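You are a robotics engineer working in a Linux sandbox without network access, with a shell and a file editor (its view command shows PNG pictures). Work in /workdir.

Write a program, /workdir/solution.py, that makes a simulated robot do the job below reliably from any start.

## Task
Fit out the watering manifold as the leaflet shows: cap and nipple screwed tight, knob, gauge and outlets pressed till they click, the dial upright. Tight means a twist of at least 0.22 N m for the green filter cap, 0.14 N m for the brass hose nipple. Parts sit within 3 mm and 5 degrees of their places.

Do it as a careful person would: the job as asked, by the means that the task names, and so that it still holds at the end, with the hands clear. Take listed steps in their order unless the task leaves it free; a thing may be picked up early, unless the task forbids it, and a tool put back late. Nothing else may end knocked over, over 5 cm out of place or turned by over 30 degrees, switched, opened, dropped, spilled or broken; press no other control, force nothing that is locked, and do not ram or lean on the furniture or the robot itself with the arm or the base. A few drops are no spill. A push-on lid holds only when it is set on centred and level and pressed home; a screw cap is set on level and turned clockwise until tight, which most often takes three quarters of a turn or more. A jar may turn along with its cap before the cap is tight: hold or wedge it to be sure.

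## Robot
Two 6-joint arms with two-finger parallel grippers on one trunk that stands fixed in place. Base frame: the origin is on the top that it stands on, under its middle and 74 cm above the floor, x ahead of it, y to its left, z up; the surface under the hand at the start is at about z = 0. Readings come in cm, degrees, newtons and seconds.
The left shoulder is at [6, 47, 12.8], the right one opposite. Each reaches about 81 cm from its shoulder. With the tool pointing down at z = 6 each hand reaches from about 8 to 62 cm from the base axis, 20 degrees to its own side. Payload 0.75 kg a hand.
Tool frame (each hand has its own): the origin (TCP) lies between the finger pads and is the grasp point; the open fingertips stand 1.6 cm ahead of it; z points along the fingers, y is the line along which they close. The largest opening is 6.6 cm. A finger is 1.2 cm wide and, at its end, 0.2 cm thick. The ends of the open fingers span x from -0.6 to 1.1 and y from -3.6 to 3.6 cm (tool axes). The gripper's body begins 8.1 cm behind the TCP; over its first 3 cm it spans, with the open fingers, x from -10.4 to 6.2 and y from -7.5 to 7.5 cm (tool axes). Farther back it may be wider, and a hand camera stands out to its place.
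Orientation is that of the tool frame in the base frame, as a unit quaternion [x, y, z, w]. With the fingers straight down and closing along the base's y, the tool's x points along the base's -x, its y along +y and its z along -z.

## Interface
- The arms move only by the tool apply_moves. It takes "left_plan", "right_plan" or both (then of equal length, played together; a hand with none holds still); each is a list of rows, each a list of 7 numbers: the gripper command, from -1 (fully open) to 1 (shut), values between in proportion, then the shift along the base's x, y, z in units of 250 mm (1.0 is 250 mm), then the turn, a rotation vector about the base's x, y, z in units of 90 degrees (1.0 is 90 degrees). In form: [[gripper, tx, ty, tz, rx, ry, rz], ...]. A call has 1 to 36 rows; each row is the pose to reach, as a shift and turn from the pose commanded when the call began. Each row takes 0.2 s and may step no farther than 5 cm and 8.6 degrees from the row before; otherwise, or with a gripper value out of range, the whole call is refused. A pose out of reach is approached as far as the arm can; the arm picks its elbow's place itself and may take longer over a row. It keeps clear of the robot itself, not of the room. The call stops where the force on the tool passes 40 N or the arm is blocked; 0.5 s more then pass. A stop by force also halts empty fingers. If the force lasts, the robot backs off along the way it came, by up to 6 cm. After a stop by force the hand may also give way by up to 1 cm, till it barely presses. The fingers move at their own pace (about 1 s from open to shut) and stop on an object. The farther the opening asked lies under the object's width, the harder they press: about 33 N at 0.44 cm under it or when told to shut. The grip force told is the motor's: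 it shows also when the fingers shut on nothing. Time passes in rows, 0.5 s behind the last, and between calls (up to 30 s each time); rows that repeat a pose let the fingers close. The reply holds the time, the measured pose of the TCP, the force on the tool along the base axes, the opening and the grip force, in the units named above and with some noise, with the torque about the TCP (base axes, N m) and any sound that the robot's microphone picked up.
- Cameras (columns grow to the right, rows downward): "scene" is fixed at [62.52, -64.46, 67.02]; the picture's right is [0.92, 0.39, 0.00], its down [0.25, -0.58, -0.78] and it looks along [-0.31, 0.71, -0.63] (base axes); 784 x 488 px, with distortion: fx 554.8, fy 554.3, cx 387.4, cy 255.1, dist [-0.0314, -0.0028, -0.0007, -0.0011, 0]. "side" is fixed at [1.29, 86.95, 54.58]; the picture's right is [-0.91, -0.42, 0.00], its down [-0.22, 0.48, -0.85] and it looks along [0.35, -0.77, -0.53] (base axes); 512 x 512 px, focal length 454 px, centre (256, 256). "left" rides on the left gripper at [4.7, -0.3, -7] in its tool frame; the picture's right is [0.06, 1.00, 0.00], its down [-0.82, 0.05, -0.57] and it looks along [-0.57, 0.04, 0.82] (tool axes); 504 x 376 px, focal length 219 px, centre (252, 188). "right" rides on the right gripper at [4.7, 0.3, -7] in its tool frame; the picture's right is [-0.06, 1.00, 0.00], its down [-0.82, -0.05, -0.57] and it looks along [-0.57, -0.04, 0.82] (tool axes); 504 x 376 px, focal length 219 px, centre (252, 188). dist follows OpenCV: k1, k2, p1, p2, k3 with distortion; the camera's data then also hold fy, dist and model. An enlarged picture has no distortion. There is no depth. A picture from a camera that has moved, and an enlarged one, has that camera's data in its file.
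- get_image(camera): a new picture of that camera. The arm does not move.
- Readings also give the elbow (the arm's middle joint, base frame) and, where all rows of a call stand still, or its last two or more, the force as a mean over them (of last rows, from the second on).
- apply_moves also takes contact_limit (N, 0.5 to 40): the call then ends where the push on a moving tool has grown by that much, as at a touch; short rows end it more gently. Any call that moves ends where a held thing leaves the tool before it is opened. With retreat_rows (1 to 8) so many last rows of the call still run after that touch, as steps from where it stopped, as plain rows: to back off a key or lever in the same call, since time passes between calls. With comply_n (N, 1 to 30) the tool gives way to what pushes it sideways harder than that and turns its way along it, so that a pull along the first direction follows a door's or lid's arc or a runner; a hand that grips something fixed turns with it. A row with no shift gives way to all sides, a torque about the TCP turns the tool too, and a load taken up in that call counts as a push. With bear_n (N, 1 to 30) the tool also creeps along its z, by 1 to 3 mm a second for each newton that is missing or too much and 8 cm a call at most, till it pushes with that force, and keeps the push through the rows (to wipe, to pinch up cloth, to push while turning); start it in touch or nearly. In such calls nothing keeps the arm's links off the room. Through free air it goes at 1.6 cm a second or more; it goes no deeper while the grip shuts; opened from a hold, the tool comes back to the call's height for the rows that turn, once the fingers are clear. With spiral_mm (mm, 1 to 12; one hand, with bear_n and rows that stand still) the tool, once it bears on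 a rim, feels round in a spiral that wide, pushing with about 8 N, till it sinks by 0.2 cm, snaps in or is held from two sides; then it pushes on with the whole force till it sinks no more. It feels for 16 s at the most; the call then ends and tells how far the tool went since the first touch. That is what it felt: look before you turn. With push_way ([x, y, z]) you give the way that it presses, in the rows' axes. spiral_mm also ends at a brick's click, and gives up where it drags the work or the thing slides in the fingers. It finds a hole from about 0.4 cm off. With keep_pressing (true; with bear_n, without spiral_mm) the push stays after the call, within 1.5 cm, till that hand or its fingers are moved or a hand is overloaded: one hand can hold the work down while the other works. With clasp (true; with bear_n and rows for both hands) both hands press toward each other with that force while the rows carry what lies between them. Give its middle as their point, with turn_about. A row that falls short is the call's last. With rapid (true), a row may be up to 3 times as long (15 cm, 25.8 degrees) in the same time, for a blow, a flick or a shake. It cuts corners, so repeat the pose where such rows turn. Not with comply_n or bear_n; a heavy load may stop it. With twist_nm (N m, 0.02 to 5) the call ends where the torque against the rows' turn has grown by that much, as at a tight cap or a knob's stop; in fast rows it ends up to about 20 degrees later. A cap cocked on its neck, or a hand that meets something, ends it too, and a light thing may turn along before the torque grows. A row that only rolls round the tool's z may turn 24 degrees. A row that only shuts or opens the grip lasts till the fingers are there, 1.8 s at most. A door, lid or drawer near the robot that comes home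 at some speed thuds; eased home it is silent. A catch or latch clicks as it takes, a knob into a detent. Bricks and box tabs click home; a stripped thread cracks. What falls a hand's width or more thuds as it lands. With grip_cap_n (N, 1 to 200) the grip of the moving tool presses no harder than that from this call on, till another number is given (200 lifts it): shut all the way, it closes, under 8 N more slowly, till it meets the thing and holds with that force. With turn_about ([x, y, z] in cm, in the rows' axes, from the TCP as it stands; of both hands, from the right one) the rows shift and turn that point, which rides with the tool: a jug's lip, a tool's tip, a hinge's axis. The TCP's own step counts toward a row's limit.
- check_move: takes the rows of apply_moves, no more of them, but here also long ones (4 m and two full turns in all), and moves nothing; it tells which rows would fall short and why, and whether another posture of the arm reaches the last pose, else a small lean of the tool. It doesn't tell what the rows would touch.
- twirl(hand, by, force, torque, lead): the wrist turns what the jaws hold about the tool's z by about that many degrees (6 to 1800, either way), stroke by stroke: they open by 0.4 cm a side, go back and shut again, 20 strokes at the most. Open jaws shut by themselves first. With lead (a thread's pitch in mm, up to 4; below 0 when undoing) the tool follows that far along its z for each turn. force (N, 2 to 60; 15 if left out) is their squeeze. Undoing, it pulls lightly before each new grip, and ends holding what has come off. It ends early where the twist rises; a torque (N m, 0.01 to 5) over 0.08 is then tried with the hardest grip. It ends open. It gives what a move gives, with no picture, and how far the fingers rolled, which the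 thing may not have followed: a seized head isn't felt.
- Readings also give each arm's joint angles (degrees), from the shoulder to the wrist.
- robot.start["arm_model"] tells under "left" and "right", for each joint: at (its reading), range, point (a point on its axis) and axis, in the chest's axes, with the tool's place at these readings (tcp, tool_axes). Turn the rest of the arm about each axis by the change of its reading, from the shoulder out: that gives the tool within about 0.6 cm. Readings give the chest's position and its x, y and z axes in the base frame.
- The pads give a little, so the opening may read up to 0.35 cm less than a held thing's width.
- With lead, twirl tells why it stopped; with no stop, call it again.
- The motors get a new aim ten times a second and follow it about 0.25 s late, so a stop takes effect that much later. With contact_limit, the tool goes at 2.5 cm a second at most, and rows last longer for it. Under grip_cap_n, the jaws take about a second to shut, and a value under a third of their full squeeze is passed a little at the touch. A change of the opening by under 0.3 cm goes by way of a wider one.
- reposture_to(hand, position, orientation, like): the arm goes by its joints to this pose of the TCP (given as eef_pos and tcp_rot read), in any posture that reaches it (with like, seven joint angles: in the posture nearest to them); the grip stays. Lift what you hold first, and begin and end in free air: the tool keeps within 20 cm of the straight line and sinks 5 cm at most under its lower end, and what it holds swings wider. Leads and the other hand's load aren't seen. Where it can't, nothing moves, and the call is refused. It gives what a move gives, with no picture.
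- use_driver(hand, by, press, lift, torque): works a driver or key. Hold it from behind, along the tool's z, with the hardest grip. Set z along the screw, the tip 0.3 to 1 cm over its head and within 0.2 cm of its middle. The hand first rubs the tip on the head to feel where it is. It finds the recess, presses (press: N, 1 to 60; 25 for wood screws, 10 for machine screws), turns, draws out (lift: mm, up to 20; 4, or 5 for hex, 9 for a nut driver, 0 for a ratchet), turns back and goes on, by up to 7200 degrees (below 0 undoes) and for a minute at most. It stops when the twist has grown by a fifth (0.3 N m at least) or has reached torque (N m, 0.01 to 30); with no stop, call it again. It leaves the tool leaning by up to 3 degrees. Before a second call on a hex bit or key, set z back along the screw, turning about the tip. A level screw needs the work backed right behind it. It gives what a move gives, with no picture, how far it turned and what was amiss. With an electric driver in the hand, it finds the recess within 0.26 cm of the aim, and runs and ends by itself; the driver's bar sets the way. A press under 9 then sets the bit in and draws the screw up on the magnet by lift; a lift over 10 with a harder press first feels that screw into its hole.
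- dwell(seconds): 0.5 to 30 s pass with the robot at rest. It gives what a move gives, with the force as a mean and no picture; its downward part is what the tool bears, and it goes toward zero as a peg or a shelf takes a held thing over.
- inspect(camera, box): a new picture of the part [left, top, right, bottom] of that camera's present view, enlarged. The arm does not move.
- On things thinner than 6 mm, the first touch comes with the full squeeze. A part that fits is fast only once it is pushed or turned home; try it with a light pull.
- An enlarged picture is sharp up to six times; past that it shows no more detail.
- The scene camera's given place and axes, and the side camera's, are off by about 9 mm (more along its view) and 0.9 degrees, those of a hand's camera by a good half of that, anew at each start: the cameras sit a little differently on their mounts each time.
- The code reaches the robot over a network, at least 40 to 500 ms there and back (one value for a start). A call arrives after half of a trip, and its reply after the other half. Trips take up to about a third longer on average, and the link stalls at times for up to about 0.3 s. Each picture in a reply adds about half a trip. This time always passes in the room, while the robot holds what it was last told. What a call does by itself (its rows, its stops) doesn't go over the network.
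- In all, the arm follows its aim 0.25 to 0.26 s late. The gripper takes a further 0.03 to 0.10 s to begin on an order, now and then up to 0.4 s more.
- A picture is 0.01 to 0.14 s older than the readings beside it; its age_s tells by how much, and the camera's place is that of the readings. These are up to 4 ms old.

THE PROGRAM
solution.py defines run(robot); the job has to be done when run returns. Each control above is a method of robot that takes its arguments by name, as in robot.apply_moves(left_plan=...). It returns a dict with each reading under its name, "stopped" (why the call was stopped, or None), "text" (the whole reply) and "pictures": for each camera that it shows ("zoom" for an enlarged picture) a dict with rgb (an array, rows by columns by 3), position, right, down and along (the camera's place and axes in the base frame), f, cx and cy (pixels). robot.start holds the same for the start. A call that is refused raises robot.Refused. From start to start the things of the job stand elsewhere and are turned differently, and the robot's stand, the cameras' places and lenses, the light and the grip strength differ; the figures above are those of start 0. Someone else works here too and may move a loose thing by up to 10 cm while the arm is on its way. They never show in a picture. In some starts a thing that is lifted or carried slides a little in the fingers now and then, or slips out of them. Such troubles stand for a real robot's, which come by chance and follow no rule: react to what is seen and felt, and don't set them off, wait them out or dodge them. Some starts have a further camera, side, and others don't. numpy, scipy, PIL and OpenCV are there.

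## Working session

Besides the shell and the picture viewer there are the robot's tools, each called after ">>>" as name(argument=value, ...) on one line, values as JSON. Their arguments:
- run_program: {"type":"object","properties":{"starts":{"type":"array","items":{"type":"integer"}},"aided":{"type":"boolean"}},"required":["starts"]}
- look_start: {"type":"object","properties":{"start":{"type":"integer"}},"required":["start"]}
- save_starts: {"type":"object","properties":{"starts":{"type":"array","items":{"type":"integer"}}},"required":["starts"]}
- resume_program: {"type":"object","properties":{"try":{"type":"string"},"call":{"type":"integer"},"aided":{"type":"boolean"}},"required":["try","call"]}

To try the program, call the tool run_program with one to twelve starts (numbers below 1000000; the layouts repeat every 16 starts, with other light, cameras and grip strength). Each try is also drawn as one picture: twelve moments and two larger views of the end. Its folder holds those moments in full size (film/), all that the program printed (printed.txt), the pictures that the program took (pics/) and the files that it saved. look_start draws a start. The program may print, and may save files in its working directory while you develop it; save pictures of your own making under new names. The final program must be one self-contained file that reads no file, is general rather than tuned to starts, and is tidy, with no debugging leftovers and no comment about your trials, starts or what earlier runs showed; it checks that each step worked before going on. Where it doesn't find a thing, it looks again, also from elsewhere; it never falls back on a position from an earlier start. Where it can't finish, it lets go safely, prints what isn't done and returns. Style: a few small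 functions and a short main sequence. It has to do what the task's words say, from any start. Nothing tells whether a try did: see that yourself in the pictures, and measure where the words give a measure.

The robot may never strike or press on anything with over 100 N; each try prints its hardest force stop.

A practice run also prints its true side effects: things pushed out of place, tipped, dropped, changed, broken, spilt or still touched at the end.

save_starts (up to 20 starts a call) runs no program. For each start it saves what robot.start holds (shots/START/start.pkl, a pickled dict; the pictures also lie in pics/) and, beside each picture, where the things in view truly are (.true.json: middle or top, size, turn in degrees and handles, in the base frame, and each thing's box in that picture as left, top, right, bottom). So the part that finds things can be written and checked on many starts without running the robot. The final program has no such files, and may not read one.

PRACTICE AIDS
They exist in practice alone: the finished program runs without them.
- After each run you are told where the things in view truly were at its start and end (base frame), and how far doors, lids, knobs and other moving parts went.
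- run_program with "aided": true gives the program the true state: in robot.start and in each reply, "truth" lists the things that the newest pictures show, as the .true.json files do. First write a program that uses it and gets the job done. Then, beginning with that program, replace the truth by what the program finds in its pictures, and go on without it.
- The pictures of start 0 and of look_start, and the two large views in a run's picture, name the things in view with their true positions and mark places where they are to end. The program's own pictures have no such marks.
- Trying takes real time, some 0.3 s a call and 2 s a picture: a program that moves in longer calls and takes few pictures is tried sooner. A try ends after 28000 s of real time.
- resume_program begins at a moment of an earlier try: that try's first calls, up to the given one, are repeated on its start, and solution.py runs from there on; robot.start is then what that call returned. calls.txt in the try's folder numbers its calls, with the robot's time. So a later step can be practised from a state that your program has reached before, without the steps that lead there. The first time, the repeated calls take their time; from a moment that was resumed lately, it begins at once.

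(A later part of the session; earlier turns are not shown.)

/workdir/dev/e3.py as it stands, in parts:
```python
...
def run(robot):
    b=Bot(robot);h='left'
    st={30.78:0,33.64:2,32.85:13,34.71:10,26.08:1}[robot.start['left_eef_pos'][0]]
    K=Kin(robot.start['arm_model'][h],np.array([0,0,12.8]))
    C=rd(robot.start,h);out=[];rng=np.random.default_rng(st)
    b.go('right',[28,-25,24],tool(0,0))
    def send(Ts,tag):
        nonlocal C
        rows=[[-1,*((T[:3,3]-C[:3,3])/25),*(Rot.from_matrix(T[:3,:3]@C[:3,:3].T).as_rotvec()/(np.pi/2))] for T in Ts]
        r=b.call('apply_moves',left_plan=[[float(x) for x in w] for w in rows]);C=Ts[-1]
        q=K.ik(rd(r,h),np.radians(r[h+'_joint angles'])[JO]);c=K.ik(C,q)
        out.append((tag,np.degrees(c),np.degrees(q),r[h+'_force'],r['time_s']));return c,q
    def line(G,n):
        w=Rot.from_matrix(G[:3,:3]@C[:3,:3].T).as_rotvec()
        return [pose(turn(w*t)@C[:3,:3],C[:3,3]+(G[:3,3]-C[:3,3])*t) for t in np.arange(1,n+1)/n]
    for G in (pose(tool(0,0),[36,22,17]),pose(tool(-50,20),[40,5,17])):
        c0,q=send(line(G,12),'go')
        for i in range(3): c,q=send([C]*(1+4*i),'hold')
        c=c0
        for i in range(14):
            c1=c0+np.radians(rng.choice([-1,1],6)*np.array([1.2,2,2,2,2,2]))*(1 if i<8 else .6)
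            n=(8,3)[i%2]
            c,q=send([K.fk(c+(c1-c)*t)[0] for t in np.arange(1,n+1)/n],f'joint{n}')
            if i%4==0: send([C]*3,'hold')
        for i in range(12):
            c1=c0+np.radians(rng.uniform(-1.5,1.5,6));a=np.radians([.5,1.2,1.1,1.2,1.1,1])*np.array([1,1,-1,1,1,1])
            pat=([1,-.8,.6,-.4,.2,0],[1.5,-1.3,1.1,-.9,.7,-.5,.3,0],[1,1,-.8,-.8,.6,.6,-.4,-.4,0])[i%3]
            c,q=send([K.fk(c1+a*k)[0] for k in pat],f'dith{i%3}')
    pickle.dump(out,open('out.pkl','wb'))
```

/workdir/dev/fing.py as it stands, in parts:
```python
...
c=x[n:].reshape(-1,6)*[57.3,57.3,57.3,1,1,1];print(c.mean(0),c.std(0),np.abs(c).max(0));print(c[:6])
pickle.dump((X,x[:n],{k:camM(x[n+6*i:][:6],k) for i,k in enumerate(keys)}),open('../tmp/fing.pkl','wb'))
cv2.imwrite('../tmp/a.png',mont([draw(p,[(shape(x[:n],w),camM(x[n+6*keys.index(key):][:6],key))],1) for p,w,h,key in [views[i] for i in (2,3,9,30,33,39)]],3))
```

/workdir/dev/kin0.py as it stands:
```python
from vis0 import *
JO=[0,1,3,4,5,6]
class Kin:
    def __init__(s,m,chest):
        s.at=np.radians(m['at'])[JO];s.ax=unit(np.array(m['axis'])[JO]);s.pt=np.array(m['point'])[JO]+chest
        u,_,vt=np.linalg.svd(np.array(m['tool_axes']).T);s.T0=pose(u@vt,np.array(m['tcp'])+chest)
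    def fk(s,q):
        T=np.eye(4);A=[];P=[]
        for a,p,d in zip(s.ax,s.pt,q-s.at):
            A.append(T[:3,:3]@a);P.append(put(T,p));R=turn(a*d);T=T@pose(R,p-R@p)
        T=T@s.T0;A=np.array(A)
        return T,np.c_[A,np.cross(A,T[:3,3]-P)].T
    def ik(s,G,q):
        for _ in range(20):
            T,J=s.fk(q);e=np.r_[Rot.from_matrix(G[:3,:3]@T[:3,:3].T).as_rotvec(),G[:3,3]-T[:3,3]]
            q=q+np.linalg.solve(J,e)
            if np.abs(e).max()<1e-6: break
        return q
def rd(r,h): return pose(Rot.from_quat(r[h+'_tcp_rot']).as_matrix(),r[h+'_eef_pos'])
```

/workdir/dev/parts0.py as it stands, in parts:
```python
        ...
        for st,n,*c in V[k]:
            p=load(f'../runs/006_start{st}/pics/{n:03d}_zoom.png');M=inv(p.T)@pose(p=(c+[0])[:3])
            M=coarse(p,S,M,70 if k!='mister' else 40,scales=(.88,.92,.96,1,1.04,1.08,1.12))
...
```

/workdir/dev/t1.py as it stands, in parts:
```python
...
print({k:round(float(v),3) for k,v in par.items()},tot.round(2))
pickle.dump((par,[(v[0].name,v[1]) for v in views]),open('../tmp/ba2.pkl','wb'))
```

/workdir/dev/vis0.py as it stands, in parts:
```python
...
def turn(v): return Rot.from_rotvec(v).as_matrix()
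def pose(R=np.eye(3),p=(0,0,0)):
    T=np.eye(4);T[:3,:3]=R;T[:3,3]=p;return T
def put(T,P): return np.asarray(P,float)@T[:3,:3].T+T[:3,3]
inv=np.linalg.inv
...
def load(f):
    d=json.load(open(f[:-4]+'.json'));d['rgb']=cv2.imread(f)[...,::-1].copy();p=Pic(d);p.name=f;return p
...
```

```bash
cd /workdir/dev; cat > t4.py <<'E'
from kin0 import *
from scipy.optimize import least_squares
np.set_printoptions(precision=2,suppress=True,linewidth=200)
par,vs=pickle.load(open('../tmp/ba2.pkl','rb'))
X=pickle.load(open('../tmp/fing.pkl','rb'))[0]['left']
sc=4.2/4.3
for st in range(3):
    L=pickle.load(open(f'../runs/005_start{st}/log.pkl','rb'));s=L[0][2]
    K=Kin(s['arm_model']['left'],np.array([0,0,12.8]))
    D=[]
    for f,M in vs:
        if f'start{st}' not in f or 'zoom' in f: continue
        p=load(f);T=p.T@inv(X);q=K.at.copy()
        best=min([l for l in L if 'left_eef_pos' in l[2]],key=lambda l:np.linalg.norm(rd(l[2],'left')-T))
        q=K.ik(T,np.radians(best[2]['left_joint angles'])[JO])
        M=M.copy();M[:3,3]=put(M,[0,0,.8])*sc;M=M@pose(p=(0,0,-.8))
        D.append((q,M,T))
    def grav(q):
        T=np.eye(4);A=[];P=[];C=[]
        for a,p,d in zip(K.ax,K.pt,q-K.at):
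            A.append(T[:3,:3]@a);P.append(put(T,p));R=turn(a*d);T=T@pose(R,p-R@p)
        E=(T@K.T0)[:3,3]
        ms=[(1,(P[1]+P[2])/2,1.),(2,(P[2]+P[4])/2,.8),(5,(P[4]+E)/2,1.)]
        return np.array([sum(m*np.cross(c-P[j],[0,0,-1.])@A[j] for k,c,m in ms if k>=j) for j in range(6)])/100
    for model in ('none','joint','joint+sag','tool','tool+joint'):
        def res(x):
            R=[];W=pose(turn([0,0,x[2]]),[x[0],x[1],0]);Xc=X@pose(turn(x[3:6]),x[6:9])
            for q,M,T in D:
                qq=q+(x[9:15] if 'joint' in model else 0)+(x[15:21]*grav(q) if 'sag' in model else 0)
                Tt=K.fk(qq)[0]
                if 'tool' in model: Tt=Tt@pose(turn(x[21:24]),x[24:27])
                E=inv(Tt@Xc)@W@inv(M)
                c=put(M,[0,0,3]);R.append(np.r_[Rot.from_matrix(E[:3,:3]).as_rotvec()*57.3/.2,(put(E,c)-c)/.05])
            return np.r_[np.ravel(R),x[3:6]/.01,x[6:9]/.5,x[9:15]/.04,x[15:21]/.1,x[21:24]/.06,x[24:27]/.5]
        W=D[0][2]@X@D[0][1];x=np.zeros(27);x[:2]=W[:2,3];x[2]=np.arctan2(W[1,0],W[0,0])
        r=least_squares(res,x,loss='soft_l1');x=r.x;e=r.fun[:6*len(D)].reshape(-1,6)*([.2]*3+[.05]*3)
        print(st,model,len(D),'rms',np.sqrt((e**2).mean(0)),'W',x[:2],np.degrees(x[2]).round(1),'cam',np.degrees(x[3:6]),x[6:9],'dq',np.degrees(x[9:15]),'sag',np.degrees(x[15:21]),'tool',np.degrees(x[21:24]),x[24:])
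        if model=='joint+sag': print(e)
E
python3 t4.py
```

```text
0 none 12 rms [0.48 0.19 0.17 0.01 0.04 0.05] W [36.47  8.47] -0.1 cam [-0.51 -0.59  2.09] [ 0.06 -0.81 -0.97] dq [0. 0. 0. 0. 0. 0.] sag [0. 0. 0. 0. 0. 0.] tool [0. 0. 0.] [0. 0. 0.]
0 joint 12 rms [0.14 0.1  0.08 0.03 0.04 0.03] W [36.57  8.79] -0.0 cam [-0.37  0.15  0.22] [ 0.02 -0.74 -1.02] dq [-0.    0.06  0.02 -0.55  0.28 -1.75] sag [0. 0. 0. 0. 0. 0.] tool [0. 0. 0.] [0. 0. 0.]
0 joint+sag 12 rms [0.13 0.09 0.08 0.03 0.03 0.03] W [36.59  8.79] -0.1 cam [-0.34  0.15  0.22] [ 0.03 -0.76 -0.97] dq [ 0.    0.05 -1.09 -0.58  0.31 -1.8 ] sag [ 0.   -0.04  2.56  0.55  1.22  0.  ] tool [0. 0. 0.] [0. 0. 0.]
[[-0.22 -0.07  0.06 -0.02 -0.05 -0.06]
 [-0.16  0.07  0.01  0.01  0.02  0.01]
 [-0.16  0.   -0.05 -0.01  0.06  0.03]
 [-0.02  0.02  0.04 -0.02  0.01 -0.04]
 [-0.16 -0.03  0.09 -0.01 -0.02 -0.  ]
 [ 0.19 -0.07 -0.1  -0.05 -0.02  0.01]
 [ 0.14 -0.01 -0.06  0.01 -0.01  0.03]
 [ 0.    0.22  0.1  -0.01  0.01  0.01]
 [-0.07 -0.06 -0.09 -0.02  0.04 -0.06]
 [ 0.01  0.01  0.08  0.05 -0.02  0.01]
 [ 0.02 -0.02  0.11  0.06 -0.07  0.01]
 [-0.08  0.17  0.02  0.03  0.03  0.  ]]
0 tool 12 rms [0.48 0.19 0.17 0.01 0.04 0.05] W [36.47  8.47] -0.1 cam [ 0.03 -0.02  0.05] [-0.03 -0.28 -0.48] dq [ 0.  0.  0.  0.  0. -0.] sag [ 0. -0. -0.  0. -0.  0.] tool [-0.74 -0.52  2.03] [ 0.65 -0.04 -0.15]
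0 tool+joint 12 rms [0.14 0.1  0.08 0.03 0.04 0.03] W [36.57  8.79] -0.0 cam [ 0.03 -0.01  0.03] [ 0.02 -0.26 -0.52] dq [-0.    0.06  0.02 -0.54  0.28 -0.54] sag [-0. -0. -0.  0.  0. -0.] tool [-0.27 -0.4   1.27] [ 0.64  0.   -0.17]
1 none 12 rms [0.83 0.65 0.49 0.11 0.14 0.12] W [36.67  3.63] -0.4 cam [ 1.15 -1.54 -0.08] [0.48 0.22 1.19] dq [0. 0. 0. 0. 0. 0.] sag [0. 0. 0. 0. 0. 0.] tool [0. 0. 0.] [0. 0. 0.]
1 joint 12 rms [0.21 0.1  0.05 0.01 0.02 0.02] W [35.87  3.43] -0.3 cam [-0.16 -0.65 -0.31] [ 0.26 -0.15  1.14] dq [ 0.   -0.17  0.03  1.55  0.59 -0.78] sag [0. 0. 0. 0. 0. 0.] tool [0. 0. 0.] [0. 0. 0.]
1 joint+sag 12 rms [0.2  0.1  0.04 0.01 0.02 0.02] W [35.86  3.43] -0.3 cam [-0.17 -0.65 -0.31] [ 0.26 -0.14  1.12] dq [ 0.   -0.16  0.05  1.56  0.57 -0.78] sag [ 0.    0.    0.01  0.   -1.8  -0.  ] tool [0. 0. 0.] [0. 0. 0.]
[[ 0.64 -0.19 -0.01  0.01  0.03  0.  ]
 [-0.06  0.1   0.02 -0.01  0.    0.02]
 [-0.22 -0.06 -0.01 -0.   -0.    0.01]
 [ 0.04 -0.02  0.02  0.   -0.02 -0.02]
 [ 0.03 -0.13  0.01  0.01  0.02  0.  ]
 [ 0.04 -0.1  -0.13  0.01  0.   -0.03]
 [ 0.04 -0.01 -0.03 -0.    0.01  0.  ]
 [-0.07  0.11  0.01 -0.   -0.02  0.01]
 [-0.03  0.03  0.    0.02 -0.02 -0.01]
 [ 0.03  0.09  0.07  0.   -0.   -0.01]
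 [ 0.11 -0.12 -0.02 -0.01  0.    0.03]
 [-0.06  0.11  0.02 -0.01  0.   -0.01]]
1 tool 12 rms [0.84 0.65 0.49 0.11 0.14 0.12] W [36.67  3.63] -0.4 cam [ 0.02 -0.01 -0.  ] [0.15 0.05 0.68] dq [ 0. -0.  0. -0.  0. -0.] sag [ 0.  0. -0. -0. -0. -0.] tool [1.38 1.07 0.84] [-0.3   0.15  0.4 ]
1 tool+joint 12 rms [0.21 0.1  0.04 0.01 0.02 0.02] W [35.86  3.44] -0.3 cam [ 0.   -0.01  0.  ] [ 0.09 -0.04  0.63] dq [ 0.   -0.17  0.03  1.55  0.6  -0.27] sag [-0.  0. -0.  0. -0. -0.] tool [ 0.71 -0.21  0.62] [-0.21  0.1   0.47]
2 none 12 rms [1.4  1.13 0.82 0.3  0.28 0.34] W [36.78  8.75] -1.5 cam [ 2.35  1.19 -3.09] [-0.16  0.36  0.25] dq [0. 0. 0. 0. 0. 0.] sag [0. 0. 0. 0. 0. 0.] tool [0. 0. 0.] [0. 0. 0.]
2 joint 12 rms [0.07 0.09 0.04 0.02 0.02 0.03] W [35.56  8.26] -0.8 cam [0.11 0.45 0.14] [-0.27 -0.24  0.27] dq [-0.   -0.29  0.01  2.7   1.29  3.22] sag [0. 0. 0. 0. 0. 0.] tool [0. 0. 0.] [0. 0. 0.]
2 joint+sag 12 rms [0.07 0.09 0.04 0.02 0.02 0.02] W [35.63  8.17] -0.8 cam [0.11 0.43 0.13] [-0.27 -0.22  0.24] dq [-0.    0.15 -0.02  2.7   1.34  3.17] sag [-0.   -0.28 -0.61 -0.91 -0.01  0.  ] tool [0. 0. 0.] [0. 0. 0.]
[[ 0.1  -0.01  0.02  0.01  0.   -0.01]
 [-0.16 -0.11 -0.02  0.01  0.01  0.04]
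 [-0.07 -0.18 -0.06 -0.01 -0.   -0.01]
 [ 0.07 -0.05  0.02 -0.01 -0.02  0.01]
 [ 0.03  0.    0.02  0.03 -0.    0.  ]
 [ 0.01 -0.02 -0.04  0.    0.01 -0.03]
 [-0.07 -0.06 -0.05 -0.    0.    0.03]
 [-0.02  0.08 -0.03  0.01 -0.01 -0.  ]
 [ 0.04  0.12  0.01 -0.02 -0.04  0.02]
 [-0.04 -0.08 -0.    0.01  0.01  0.01]
 [ 0.07  0.03  0.03 -0.03  0.02 -0.03]
 [-0.02  0.13  0.07  0.    0.01 -0.03]]
2 tool 12 rms [1.41 1.14 0.81 0.3  0.28 0.34] W [36.8   8.75] -1.4 cam [ 0.05  0.02 -0.07] [-0.01  0.02  0.13] dq [-0.  0. -0. -0. -0.  0.] sag [-0.  0. -0.  0. -0. -0.] tool [ 0.9   2.28 -3.25] [-0.09 -0.    0.09]
2 tool+joint 12 rms [0.07 0.09 0.05 0.02 0.02 0.03] W [35.56  8.26] -0.8 cam [ 0.03  0.02 -0.04] [-0.11 -0.13  0.13] dq [-0.   -0.3   0.01  2.7   1.28  0.94] sag [ 0. -0. -0.  0.  0. -0.] tool [-0.45  0.12 -2.38] [ 0.02 -0.11  0.19]
```

```bash
cd /workdir/dev
cat e3.py; cat > t5.py <<'E'
from kin0 import *
import sys
np.set_printoptions(precision=2,suppress=True,linewidth=220)
for run in ('007_start0','007_start2'):
    L=pickle.load(open(f'../runs/{run}/log.pkl','rb'));s=L[0][2];h='left'
    K=Kin(s['arm_model'][h],np.array([0,0,12.8]));C=rd(s,h);q0=K.at;c0=q0
    print(run,s['left_eef_pos'],s['left_tcp_rot'],s['left_force'],s['left_moment'])
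    for name,k,r,_ in L[1:]:
        if name=='apply_moves' and h+'_plan' in k:
            row=np.array(k[h+'_plan'][-1]);C=pose(turn(row[4:]*np.pi/2)@C[:3,:3],C[:3,3]+row[1:4]*25)
            qr=np.radians(r[h+'_joint angles'])[JO];q=K.ik(rd(r,h),qr);c=K.ik(C,q)
            J=K.fk(q)[1];tau=J.T@np.r_[np.array(r[h+'_moment'])*100,r[h+'_force']]/100
            print(len(k[h+'_plan']),'e',np.degrees(c-q),'dc',np.degrees(c-c0),'dq',np.degrees(q-q0),'tau',tau);q0=q;c0=c
E
python3 t5.py | head -70
```

```text
sys.path.insert(0,'/workdir/dev')
from kin0 import Kin,rd,JO,pose,turn
def run(robot):
    b=Bot(robot);h='left'
    st={30.78:0,33.64:2,32.85:13,34.71:10,26.08:1}[robot.start['left_eef_pos'][0]]
    K=Kin(robot.start['arm_model'][h],np.array([0,0,12.8]))
    C=rd(robot.start,h);out=[];rng=np.random.default_rng(st)
    b.go('right',[28,-25,24],tool(0,0))
    def send(Ts,tag):
        nonlocal C
        rows=[[-1,*((T[:3,3]-C[:3,3])/25),*(Rot.from_matrix(T[:3,:3]@C[:3,:3].T).as_rotvec()/(np.pi/2))] for T in Ts]
        r=b.call('apply_moves',left_plan=[[float(x) for x in w] for w in rows]);C=Ts[-1]
        q=K.ik(rd(r,h),np.radians(r[h+'_joint angles'])[JO]);c=K.ik(C,q)
        out.append((tag,np.degrees(c),np.degrees(q),r[h+'_force'],r['time_s']));return c,q
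    def line(G,n):
        w=Rot.from_matrix(G[:3,:3]@C[:3,:3].T).as_rotvec()
        return [pose(turn(w*t)@C[:3,:3],C[:3,3]+(G[:3,3]-C[:3,3])*t) for t in np.arange(1,n+1)/n]
    for G in (pose(tool(0,0),[36,22,17]),pose(tool(-50,20),[40,5,17])):
        c0,q=send(line(G,12),'go')
        for i in range(3): c,q=send([C]*(1+4*i),'hold')
        c=c0
        for i in range(14):
            c1=c0+np.radians(rng.choice([-1,1],6)*np.array([1.2,2,2,2,2,2]))*(1 if i<8 else .6)
            n=(8,3)[i%2]
            c,q=send([K.fk(c+(c1-c)*t)[0] for t in np.arange(1,n+1)/n],f'joint{n}')
            if i%4==0: send([C]*3,'hold')
        for i in range(12):
            c1=c0+np.radians(rng.uniform(-1.5,1.5,6));a=np.radians([.5,1.2,1.1,1.2,1.1,1])*np.array([1,1,-1,1,1,1])
            pat=([1,-.8,.6,-.4,.2,0],[1.5,-1.3,1.1,-.9,.7,-.5,.3,0],[1,1,-.8,-.8,.6,.6,-.4,-.4,0])[i%3]
            c,q=send([K.fk(c1+a*k)[0] for k in pat],f'dith{i%3}')
    pickle.dump(out,open('out.pkl','wb'))Traceback (most recent call last):
  File "/workdir/dev/t5.py", line 5, in <module>
    L=pickle.load(open(f'../runs/{run}/log.pkl','rb'));s=L[0][2];h='left'
                  ~~~~^^^^^^^^^^^^^^^^^^^^^^^^^^^^^^^
FileNotFoundError: [Errno 2] No such file or directory: '../runs/007_start0/log.pkl'
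```

```bash
cd /workdir/dev; cat > t5.py <<'E'
from kin0 import *
np.set_printoptions(precision=2,suppress=True,linewidth=220,formatter={'float':'{:5.2f}'.format})
for st in (0,13):
    out=pickle.load(open(f'../runs/007_start{st}/out.pkl','rb'));c0=q0=None
    for tag,c,q,F,t in out[:34 if st==0 else 22]:
        if c0 is not None: print(f'{tag:7}','e',c-q,'dc',c-c0,'dq',q-q0,F)
        c0,q0=c,q
    for d in range(3):
        E=np.array([c-q for tag,c,q,F,t in out if tag==f'dith{d}']);print(d,E.mean(0),E.std(0))
E
python3 t5.py
```

```text
hold    e [-0.10  0.48  0.35  0.04 -0.42  0.12] dc [-0.00 -0.00  0.00 -0.00  0.00 -0.00] dq [-0.00  0.01  0.05  0.00 -0.06  0.00] [0.1, -0.8, 3.5]
hold    e [-0.10  0.49  0.24  0.04 -0.32  0.12] dc [ 0.00  0.00  0.00 -0.00  0.00  0.00] dq [-0.00 -0.01  0.11  0.00 -0.10 -0.00] [0.6, -0.8, 3.5]
hold    e [-0.11  0.40  0.27  0.06 -0.42  0.11] dc [ 0.00 -0.00  0.00 -0.00  0.00  0.00] dq [ 0.01  0.09 -0.03 -0.01  0.09  0.01] [0.2, -1.2, 2.0]
joint8  e [ 0.26  0.89 -0.17 -0.29  0.06 -0.20] dc [ 1.20  2.00  2.00 -2.00 -2.00 -2.00] dq [ 0.83  1.51  2.44 -1.65 -2.48 -1.69] [1.1, -0.6, 3.2]
hold    e [ 0.25  0.90 -0.23 -0.29  0.12 -0.21] dc [-0.00  0.00  0.00  0.00 -0.00 -0.00] dq [ 0.01 -0.00  0.06 -0.00 -0.06  0.01] [1.0, -0.4, 3.9]
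joint3  e [ 0.12 -0.39 -1.12  0.03  0.39  0.48] dc [-2.40 -4.00 -4.00  4.00  4.00  4.00] dq [-2.27 -2.72 -3.11  3.67  3.72  3.31] [0.0, -0.4, -5.3]
joint8  e [ 0.20  0.82  0.05  0.02  0.13 -0.03] dc [ 2.40  4.00  4.00 -0.00  0.00  0.00] dq [ 2.32  2.79  2.83  0.02  0.26  0.51] [1.1, -1.0, 2.5]
joint3  e [ 0.18  0.46 -0.73 -0.08 -0.06 -0.19] dc [ 0.00  0.00 -4.00  0.00 -0.00 -4.00] dq [ 0.02  0.36 -3.22  0.09  0.19 -3.84] [-6.0, 4.9, -2.1]
joint8  e [-0.17  0.38 -0.10 -0.03  0.03  0.15] dc [-2.40 -0.00  4.00 -4.00 -0.00  4.00] dq [-2.05  0.09  3.37 -4.05 -0.08  3.66] [3.1, -2.1, 2.6]
hold    e [-0.19  0.35 -0.08  0.05 -0.03  0.00] dc [ 0.00  0.00  0.00 -0.00  0.00  0.00] dq [ 0.02  0.03 -0.01 -0.08  0.06  0.15] [1.0, -1.8, 2.7]
joint3  e [ 0.11 -0.83 -0.38  0.16 -0.44 -0.07] dc [ 2.40 -4.00 -4.00  4.00 -4.00  0.00] dq [ 2.10 -2.82 -3.71  3.89 -3.60  0.07] [0.7, -0.5, -3.6]
joint8  e [ 0.03 -0.43 -0.33 -0.54  0.32  0.27] dc [-2.40 -0.00  0.00 -4.00 -0.00 -4.00] dq [-2.32 -0.41 -0.04 -3.30 -0.76 -4.33] [4.2, -2.7, 0.0]
joint3  e [ 0.06 -0.45 -0.25  0.07  0.17  0.39] dc [ 0.00 -0.00  0.00  4.00  4.00  4.00] dq [-0.02  0.03 -0.08  3.40  4.15  3.88] [2.5, -2.2, -1.2]
joint8  e [ 0.18  0.99 -0.32 -0.40 -0.14  0.00] dc [ 0.48  3.20  3.20 -3.20 -3.20 -0.80] dq [ 0.35  1.75  3.26 -2.74 -2.90 -0.41] [0.8, -0.5, 3.9]
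hold    e [ 0.17  0.91 -0.43 -0.31 -0.02 -0.14] dc [-0.00  0.00 -0.00  0.00  0.00 -0.00] dq [ 0.01  0.08  0.11 -0.09 -0.11  0.15] [0.4, 0.4, 1.9]
joint3  e [ 0.19  0.56 -0.54  0.14 -0.04  0.15] dc [ 1.44 -0.00 -2.40  2.40  2.40  0.00] dq [ 1.42  0.36 -2.29  1.95  2.42 -0.29] [-5.9, 4.8, -2.1]
joint8  e [ 0.10  0.47 -0.23 -0.38  0.02 -0.01] dc [-0.00  0.00  2.40 -2.40  0.00 -2.40] dq [ 0.10  0.09  2.09 -1.88 -0.06 -2.24] [3.1, -2.2, 3.5]
joint3  e [ 0.11  0.43 -0.32  0.15  0.01  0.23] dc [ 0.00 -0.00 -0.00  2.40 -2.40  0.00] dq [-0.01  0.03  0.09  1.88 -2.39 -0.24] [-1.9, 1.3, 0.9]
joint8  e [-0.02 -0.68 -0.35 -0.22 -0.05  0.44] dc [-1.44 -2.40  0.00  0.00 -0.00  2.40] dq [-1.31 -1.29  0.03  0.36  0.06  2.19] [3.6, -3.1, -1.3]
hold    e [ 0.05 -0.54 -0.33 -0.23 -0.04  0.28] dc [ 0.00  0.00 -0.00 -0.00  0.00 -0.00] dq [-0.07 -0.13 -0.02  0.01 -0.01  0.16] [6.0, -4.3, -0.8]
joint3  e [ 0.17 -0.54 -0.31 -0.07 -0.05 -0.49] dc [ 1.44 -0.00  0.00 -0.00  0.00 -2.40] dq [ 1.32 -0.00 -0.02 -0.16  0.01 -1.63] [2.4, -2.0, -1.7]
dith0   e [ 0.09  0.08 -0.20 -0.18 -0.24  0.17] dc [-0.44  0.71 -1.53 -0.03  0.38  1.57] dq [-0.36  0.09 -1.64  0.08  0.57  0.91] [-2.3, 1.9, -3.1]
dith1   e [-0.02 -0.41  0.13 -0.15 -0.00  0.13] dc [-1.53  1.48  1.19 -1.95  1.95 -1.69] dq [-1.42  1.98  0.85 -1.98  1.71 -1.66] [5.2, -4.7, 1.2]
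dith2   e [ 0.16 -0.13 -0.20  0.09  0.27  0.36] dc [ 0.76 -2.05 -1.01  1.67 -1.94 -0.02] dq [ 0.57 -2.33 -0.68  1.43 -2.21 -0.24] [4.8, -4.5, 0.4]
dith0   e [ 0.30 -0.03 -0.57 -0.30  0.09  0.28] dc [ 0.21  0.14 -1.08 -0.65  0.20  1.86] dq [ 0.06  0.04 -0.71 -0.26  0.38  1.94] [-3.7, 2.5, -3.2]
dith1   e [ 0.05  0.03 -0.00 -0.07 -0.09  0.10] dc [-0.62  2.23  0.82 -1.42  0.99  0.77] dq [-0.36  2.17  0.26 -1.65  1.17  0.94] [2.5, -2.5, 1.3]
dith2   e [ 0.15 -0.03 -0.29  0.10  0.11  0.38] dc [ 0.72  0.04  0.40  0.96 -0.03  0.20] dq [ 0.62  0.10  0.69  0.78 -0.23 -0.08] [-0.4, -0.2, -0.5]
dith0   e [ 0.34 -0.46  0.01 -0.16 -0.04  0.22] dc [ 1.53 -1.48  0.77  0.22 -0.27 -0.63] dq [ 1.34 -1.05  0.48  0.48 -0.12 -0.46] [4.1, -2.7, -1.3]
dith1   e [ 0.10 -0.24  0.07 -0.14 -0.26  0.05] dc [-1.60  0.82 -0.14  1.30 -1.24 -0.17] dq [-1.37  0.60 -0.20  1.28 -1.02 -0.00] [-1.9, 2.1, -1.9]
dith2   e [-0.11 -0.21 -0.25  0.28  0.42 -0.13] dc [ 1.54  0.70 -2.09 -0.21  2.60  0.68] dq [ 1.76  0.67 -1.78 -0.62  1.92  0.86] [1.3, -0.2, -1.1]
dith0   e [-0.04 -0.40 -0.26 -0.10  0.06 -0.04] dc [-2.34  0.01  2.63 -0.12 -1.50 -2.17] dq [-2.41  0.20  2.64  0.26 -1.15 -2.26] [3.2, -2.3, 0.2]
dith1   e [-0.02 -0.13 -0.20  0.09 -0.01  0.03] dc [ 1.96 -0.15 -1.87 -0.85 -0.11  2.10] dq [ 1.94 -0.42 -1.94 -1.04 -0.04  2.02] [3.1, -2.6, 1.0]
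dith2   e [ 0.29  0.17 -0.74 -0.08  0.22  0.44] dc [-2.28 -0.57  1.04 -1.53  0.83 -2.75] dq [-2.59 -0.87  1.59 -1.36  0.60 -3.15] [2.2, -0.4, -0.3]
0 [ 0.29 -0.51 -0.37 -0.54 -0.03  0.41] [ 0.17  0.42  0.25  0.39  0.15  0.30]
1 [ 0.18 -0.27 -0.23 -0.50 -0.07  0.36] [ 0.17  0.25  0.26  0.44  0.12  0.34]
2 [ 0.26 -0.21 -0.50 -0.40  0.23  0.61] [ 0.19  0.21  0.23  0.51  0.09  0.39]
hold    e [-0.12 -0.66  0.33 -0.18 -0.42 -0.21] dc [-0.00  0.00 -0.00 -0.00  0.00 -0.00] dq [-0.17 -0.02  0.09 -0.00 -0.07 -0.17] [7.1, -5.9, 2.3]
hold    e [-0.11 -0.62  0.27 -0.18 -0.40 -0.20] dc [-0.00 -0.00  0.00  0.00 -0.00  0.00] dq [-0.01 -0.04  0.05 -0.00 -0.01 -0.01] [6.3, -5.5, 0.9]
hold    e [-0.13 -0.52  0.16 -0.11 -0.30 -0.23] dc [ 0.00 -0.00  0.00  0.00  0.00  0.00] dq [ 0.02 -0.10  0.11 -0.07 -0.10  0.04] [3.9, -3.9, 0.6]
joint8  e [ 0.25  1.04 -0.12  0.10 -0.19  0.52] dc [ 1.20  2.00  2.00  2.00 -2.00  2.00] dq [ 0.82  0.44  2.28  1.80 -2.12  1.25] [2.1, -0.7, 3.1]
hold    e [ 0.23  1.05 -0.20  0.10 -0.12  0.51] dc [-0.00  0.00 -0.00  0.00  0.00 -0.00] dq [ 0.02 -0.02  0.08  0.00 -0.06  0.02] [0.4, -0.8, 2.9]
joint3  e [ 0.16 -0.54 -0.53 -0.51  0.06  0.44] dc [ 0.00 -4.00 -4.00 -4.00  4.00  0.00] dq [ 0.06 -2.41 -3.67 -3.39  3.81  0.07] [1.0, 0.0, -3.9]
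joint8  e [ 0.14  0.75  0.19 -0.10  0.07  0.27] dc [-0.00  4.00  4.00  0.00  0.00 -0.00] dq [ 0.02  2.71  3.28 -0.42 -0.00  0.17] [2.4, -0.7, 3.0]
joint3  e [-0.25  0.78 -0.23 -0.04 -0.18  0.02] dc [-2.40  0.00  0.00 -0.00 -4.00  0.00] dq [-2.01 -0.03  0.42 -0.06 -3.75  0.25] [2.1, -1.8, 2.7]
joint8  e [ 0.13 -0.60 -0.21 -0.17 -0.18  0.01] dc [ 2.40 -4.00  0.00 -0.00 -0.00  0.00] dq [ 2.02 -2.62 -0.02  0.13  0.00  0.01] [2.8, -1.6, -2.1]
hold    e [ 0.12 -0.60 -0.15 -0.17 -0.24  0.00] dc [ 0.00 -0.00  0.00  0.00  0.00  0.00] dq [ 0.01  0.00 -0.06  0.00  0.06  0.01] [3.2, -3.0, -2.7]
joint3  e [ 0.13 -0.41 -0.13  0.01  0.15 -0.13] dc [-0.00  0.00 -0.00  4.00  4.00 -4.00] dq [-0.01 -0.19 -0.01  3.82  3.60 -3.86] [3.8, -3.2, -1.1]
joint8  e [ 0.23  0.81 -0.29 -0.46 -0.49  0.38] dc [-0.00  4.00 -0.00 -4.00 -4.00 -0.00] dq [-0.10  2.78  0.15 -3.53 -3.36 -0.52] [-2.4, 2.3, 0.0]
joint3  e [ 0.02  0.70 -0.79  0.02 -0.12  0.37] dc [-2.40  0.00 -4.00  4.00 -0.00  4.00] dq [-2.19  0.11 -3.50  3.52 -0.36  4.02] [-5.5, 5.3, -2.1]
joint8  e [ 0.15 -0.03 -0.02 -0.09  0.22 -0.13] dc [ 0.48 -0.80  0.80 -0.80  3.20 -3.20] dq [ 0.35 -0.07  0.03 -0.69  2.86 -2.70] [3.6, -1.5, -0.6]
hold    e [ 0.18 -0.03 -0.03 -0.16  0.13  0.03] dc [ 0.00  0.00 -0.00  0.00  0.00  0.00] dq [-0.03 -0.01  0.01  0.07  0.09 -0.16] [3.0, -2.6, -1.0]
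joint3  e [ 0.23 -0.06  0.02 -0.15 -0.19 -0.17] dc [ 1.44 -0.00  2.40 -0.00 -2.40 -0.00] dq [ 1.40  0.03  2.35 -0.01 -2.08  0.20] [6.2, -4.8, 1.7]
joint8  e [ 0.11 -0.59 -0.65 -0.12  0.11  0.21] dc [-0.00 -2.40 -2.40  0.00  2.40  2.40] dq [ 0.12 -1.87 -1.73 -0.03  2.10  2.02] [0.4, 0.1, -5.0]
joint3  e [ 0.09  0.91 -0.43 -0.25 -0.35 -0.33] dc [ 0.00  2.40 -0.00 -0.00 -2.40 -2.40] dq [ 0.02  0.90 -0.23  0.13 -1.94 -1.87] [-3.7, 3.4, 0.1]
joint8  e [-0.03  0.81 -0.15 -0.56  0.04  0.29] dc [-1.44 -0.00  2.40 -2.40  0.00 -0.00] dq [-1.32  0.10  2.12 -2.08 -0.38 -0.61] [1.3, -1.4, 2.7]
hold    e [-0.01  0.82 -0.22 -0.56  0.10  0.31] dc [ 0.00 -0.00 -0.00  0.00  0.00  0.00] dq [-0.02 -0.01  0.07 -0.00 -0.06 -0.02] [1.1, -1.5, 3.2]
joint3  e [-0.07  0.78 -1.02 -0.09  0.41  0.11] dc [-0.00  0.00 -2.40  2.40  2.40  0.00] dq [ 0.07  0.04 -1.60  1.93  2.09  0.20] [-4.8, 4.0, -3.8]
0 [ 0.25 -0.48 -0.02 -0.60 -0.35  0.43] [ 0.17  0.40  0.24  0.43  0.19  0.37]
1 [ 0.24 -0.18 -0.21 -0.66 -0.25  0.56] [ 0.16  0.38  0.15  0.44  0.08  0.36]
2 [ 0.23 -0.23 -0.18 -0.39 -0.12  0.58] [ 0.14  0.30  0.16  0.42  0.19  0.35]
```

```bash
cd /workdir; cat runs/005_start0/pics/004_zoom.json; echo; python3 - <<'E'
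import pickle,json,glob,numpy as np
for i in range(16):
    s=pickle.load(open(f'shots/{i}/start.pkl','rb'))
    T={}
    for f in glob.glob(f'shots/{i}/pics/*.true.json'):
        for t in json.load(open(f))['things']: T[(t['name'],tuple(t['centre']))]=t
    oth=[(t['name'],t['centre'],t['size']) for t in T.values() if not any(k in t['name'] for k in('dripper','mister','plug','gauge','knob','nipple','cap','ring','screen','block'))]
    print(i,s['left_eef_pos'],s['right_eef_pos'],s['chest position'],len(T),'maxx',max(t['centre'][0] for t in T.values() if 'leaf' not in t['name']),oth)
E
```

```text
{"position": [28.45, 17.76, 21.5], "right": [-0.0617, 0.998, -0.0088], "down": [0.8148, 0.0555, 0.5771], "along": [0.5764, 0.0284, -0.8166], "f": 547.5, "cx": 269.5, "cy": 262.9, "age_s": 0.029}
0 [30.78, 17.28, 23.94] [28.15, -6.38, 27.56] [0.0, 0.01, 12.8] 16 maxx 55.2 []
1 [26.08, 12.43, 29.09] [31.06, -16.7, 23.92] [0.01, -0.02, 12.8] 16 maxx 55.6 [('eye nut', [26.5, -46.5, 1.8], [2.8, 1.7, 3.7])]
2 [33.64, 24.77, 26.94] [33.51, -10.95, 23.82] [-0.02, -0.01, 12.82] 16 maxx 58.8 []
3 [39.67, 46.95, 25.55] [34.62, -29.94, 26.16] [-0.01, -0.0, 12.8] 16 maxx 51.3 []
4 [32.56, 13.43, 23.88] [30.2, -18.18, 23.94] [0.01, -0.01, 12.81] 16 maxx 60.7 []
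5 [33.74, 30.27, 28.11] [28.71, -3.32, 26.17] [0.02, -0.02, 12.8] 16 maxx 53.9 []
6 [34.55, 6.98, 23.76] [34.97, -22.66, 23.95] [0.0, 0.01, 12.78] 16 maxx 58.1 [('manifold leaflet', [64.2, 4.5, 13.3], [42.0, 19.3, 26.5])]
7 [28.1, 6.34, 26.51] [31.39, -16.1, 23.94] [-0.01, -0.03, 12.8] 16 maxx 50.3 []
8 [35.0, 4.16, 23.7] [36.94, -29.96, 23.96] [0.0, 0.01, 12.81] 16 maxx 59.1 [('manifold leaflet', [62.4, -2.9, 13.3], [42.0, 19.3, 26.5])]
9 [31.87, 15.15, 23.93] [27.59, -8.4, 28.72] [0.0, 0.0, 12.8] 16 maxx 54.6 [('manifold leaflet', [58.6, 4.2, 13.3], [42.0, 19.3, 26.5])]
10 [34.71, 6.49, 23.79] [30.43, -17.92, 23.96] [0.0, -0.01, 12.81] 16 maxx 58.9 [('manifold leaflet', [58.1, -5.0, 13.3], [42.0, 19.3, 26.5])]
11 [32.66, 13.36, 27.55] [31.27, -16.32, 23.92] [0.01, -0.0, 12.81] 16 maxx 48.8 [('manifold leaflet', [59.1, -7.3, 13.3], [42.0, 19.3, 26.5])]
12 [31.7, 15.49, 26.22] [31.65, -15.57, 23.9] [0.01, 0.01, 12.79] 16 maxx 49.1 []
13 [32.85, 12.71, 23.88] [33.04, -12.34, 23.87] [0.02, 0.01, 12.82] 16 maxx 48.0 [('manifold leaflet', [62.5, 10.1, 13.3], [42.0, 19.3, 26.5])]
14 [32.29, 14.26, 26.45] [31.91, -15.06, 26.75] [0.0, -0.0, 12.81] 16 maxx 50.5 [('manifold leaflet', [58.3, 7.3, 13.3], [42.0, 19.3, 26.5])]
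15 [34.0, 24.3, 26.79] [34.56, -7.19, 23.78] [-0.01, -0.02, 12.81] 16 maxx 60.5 []
```

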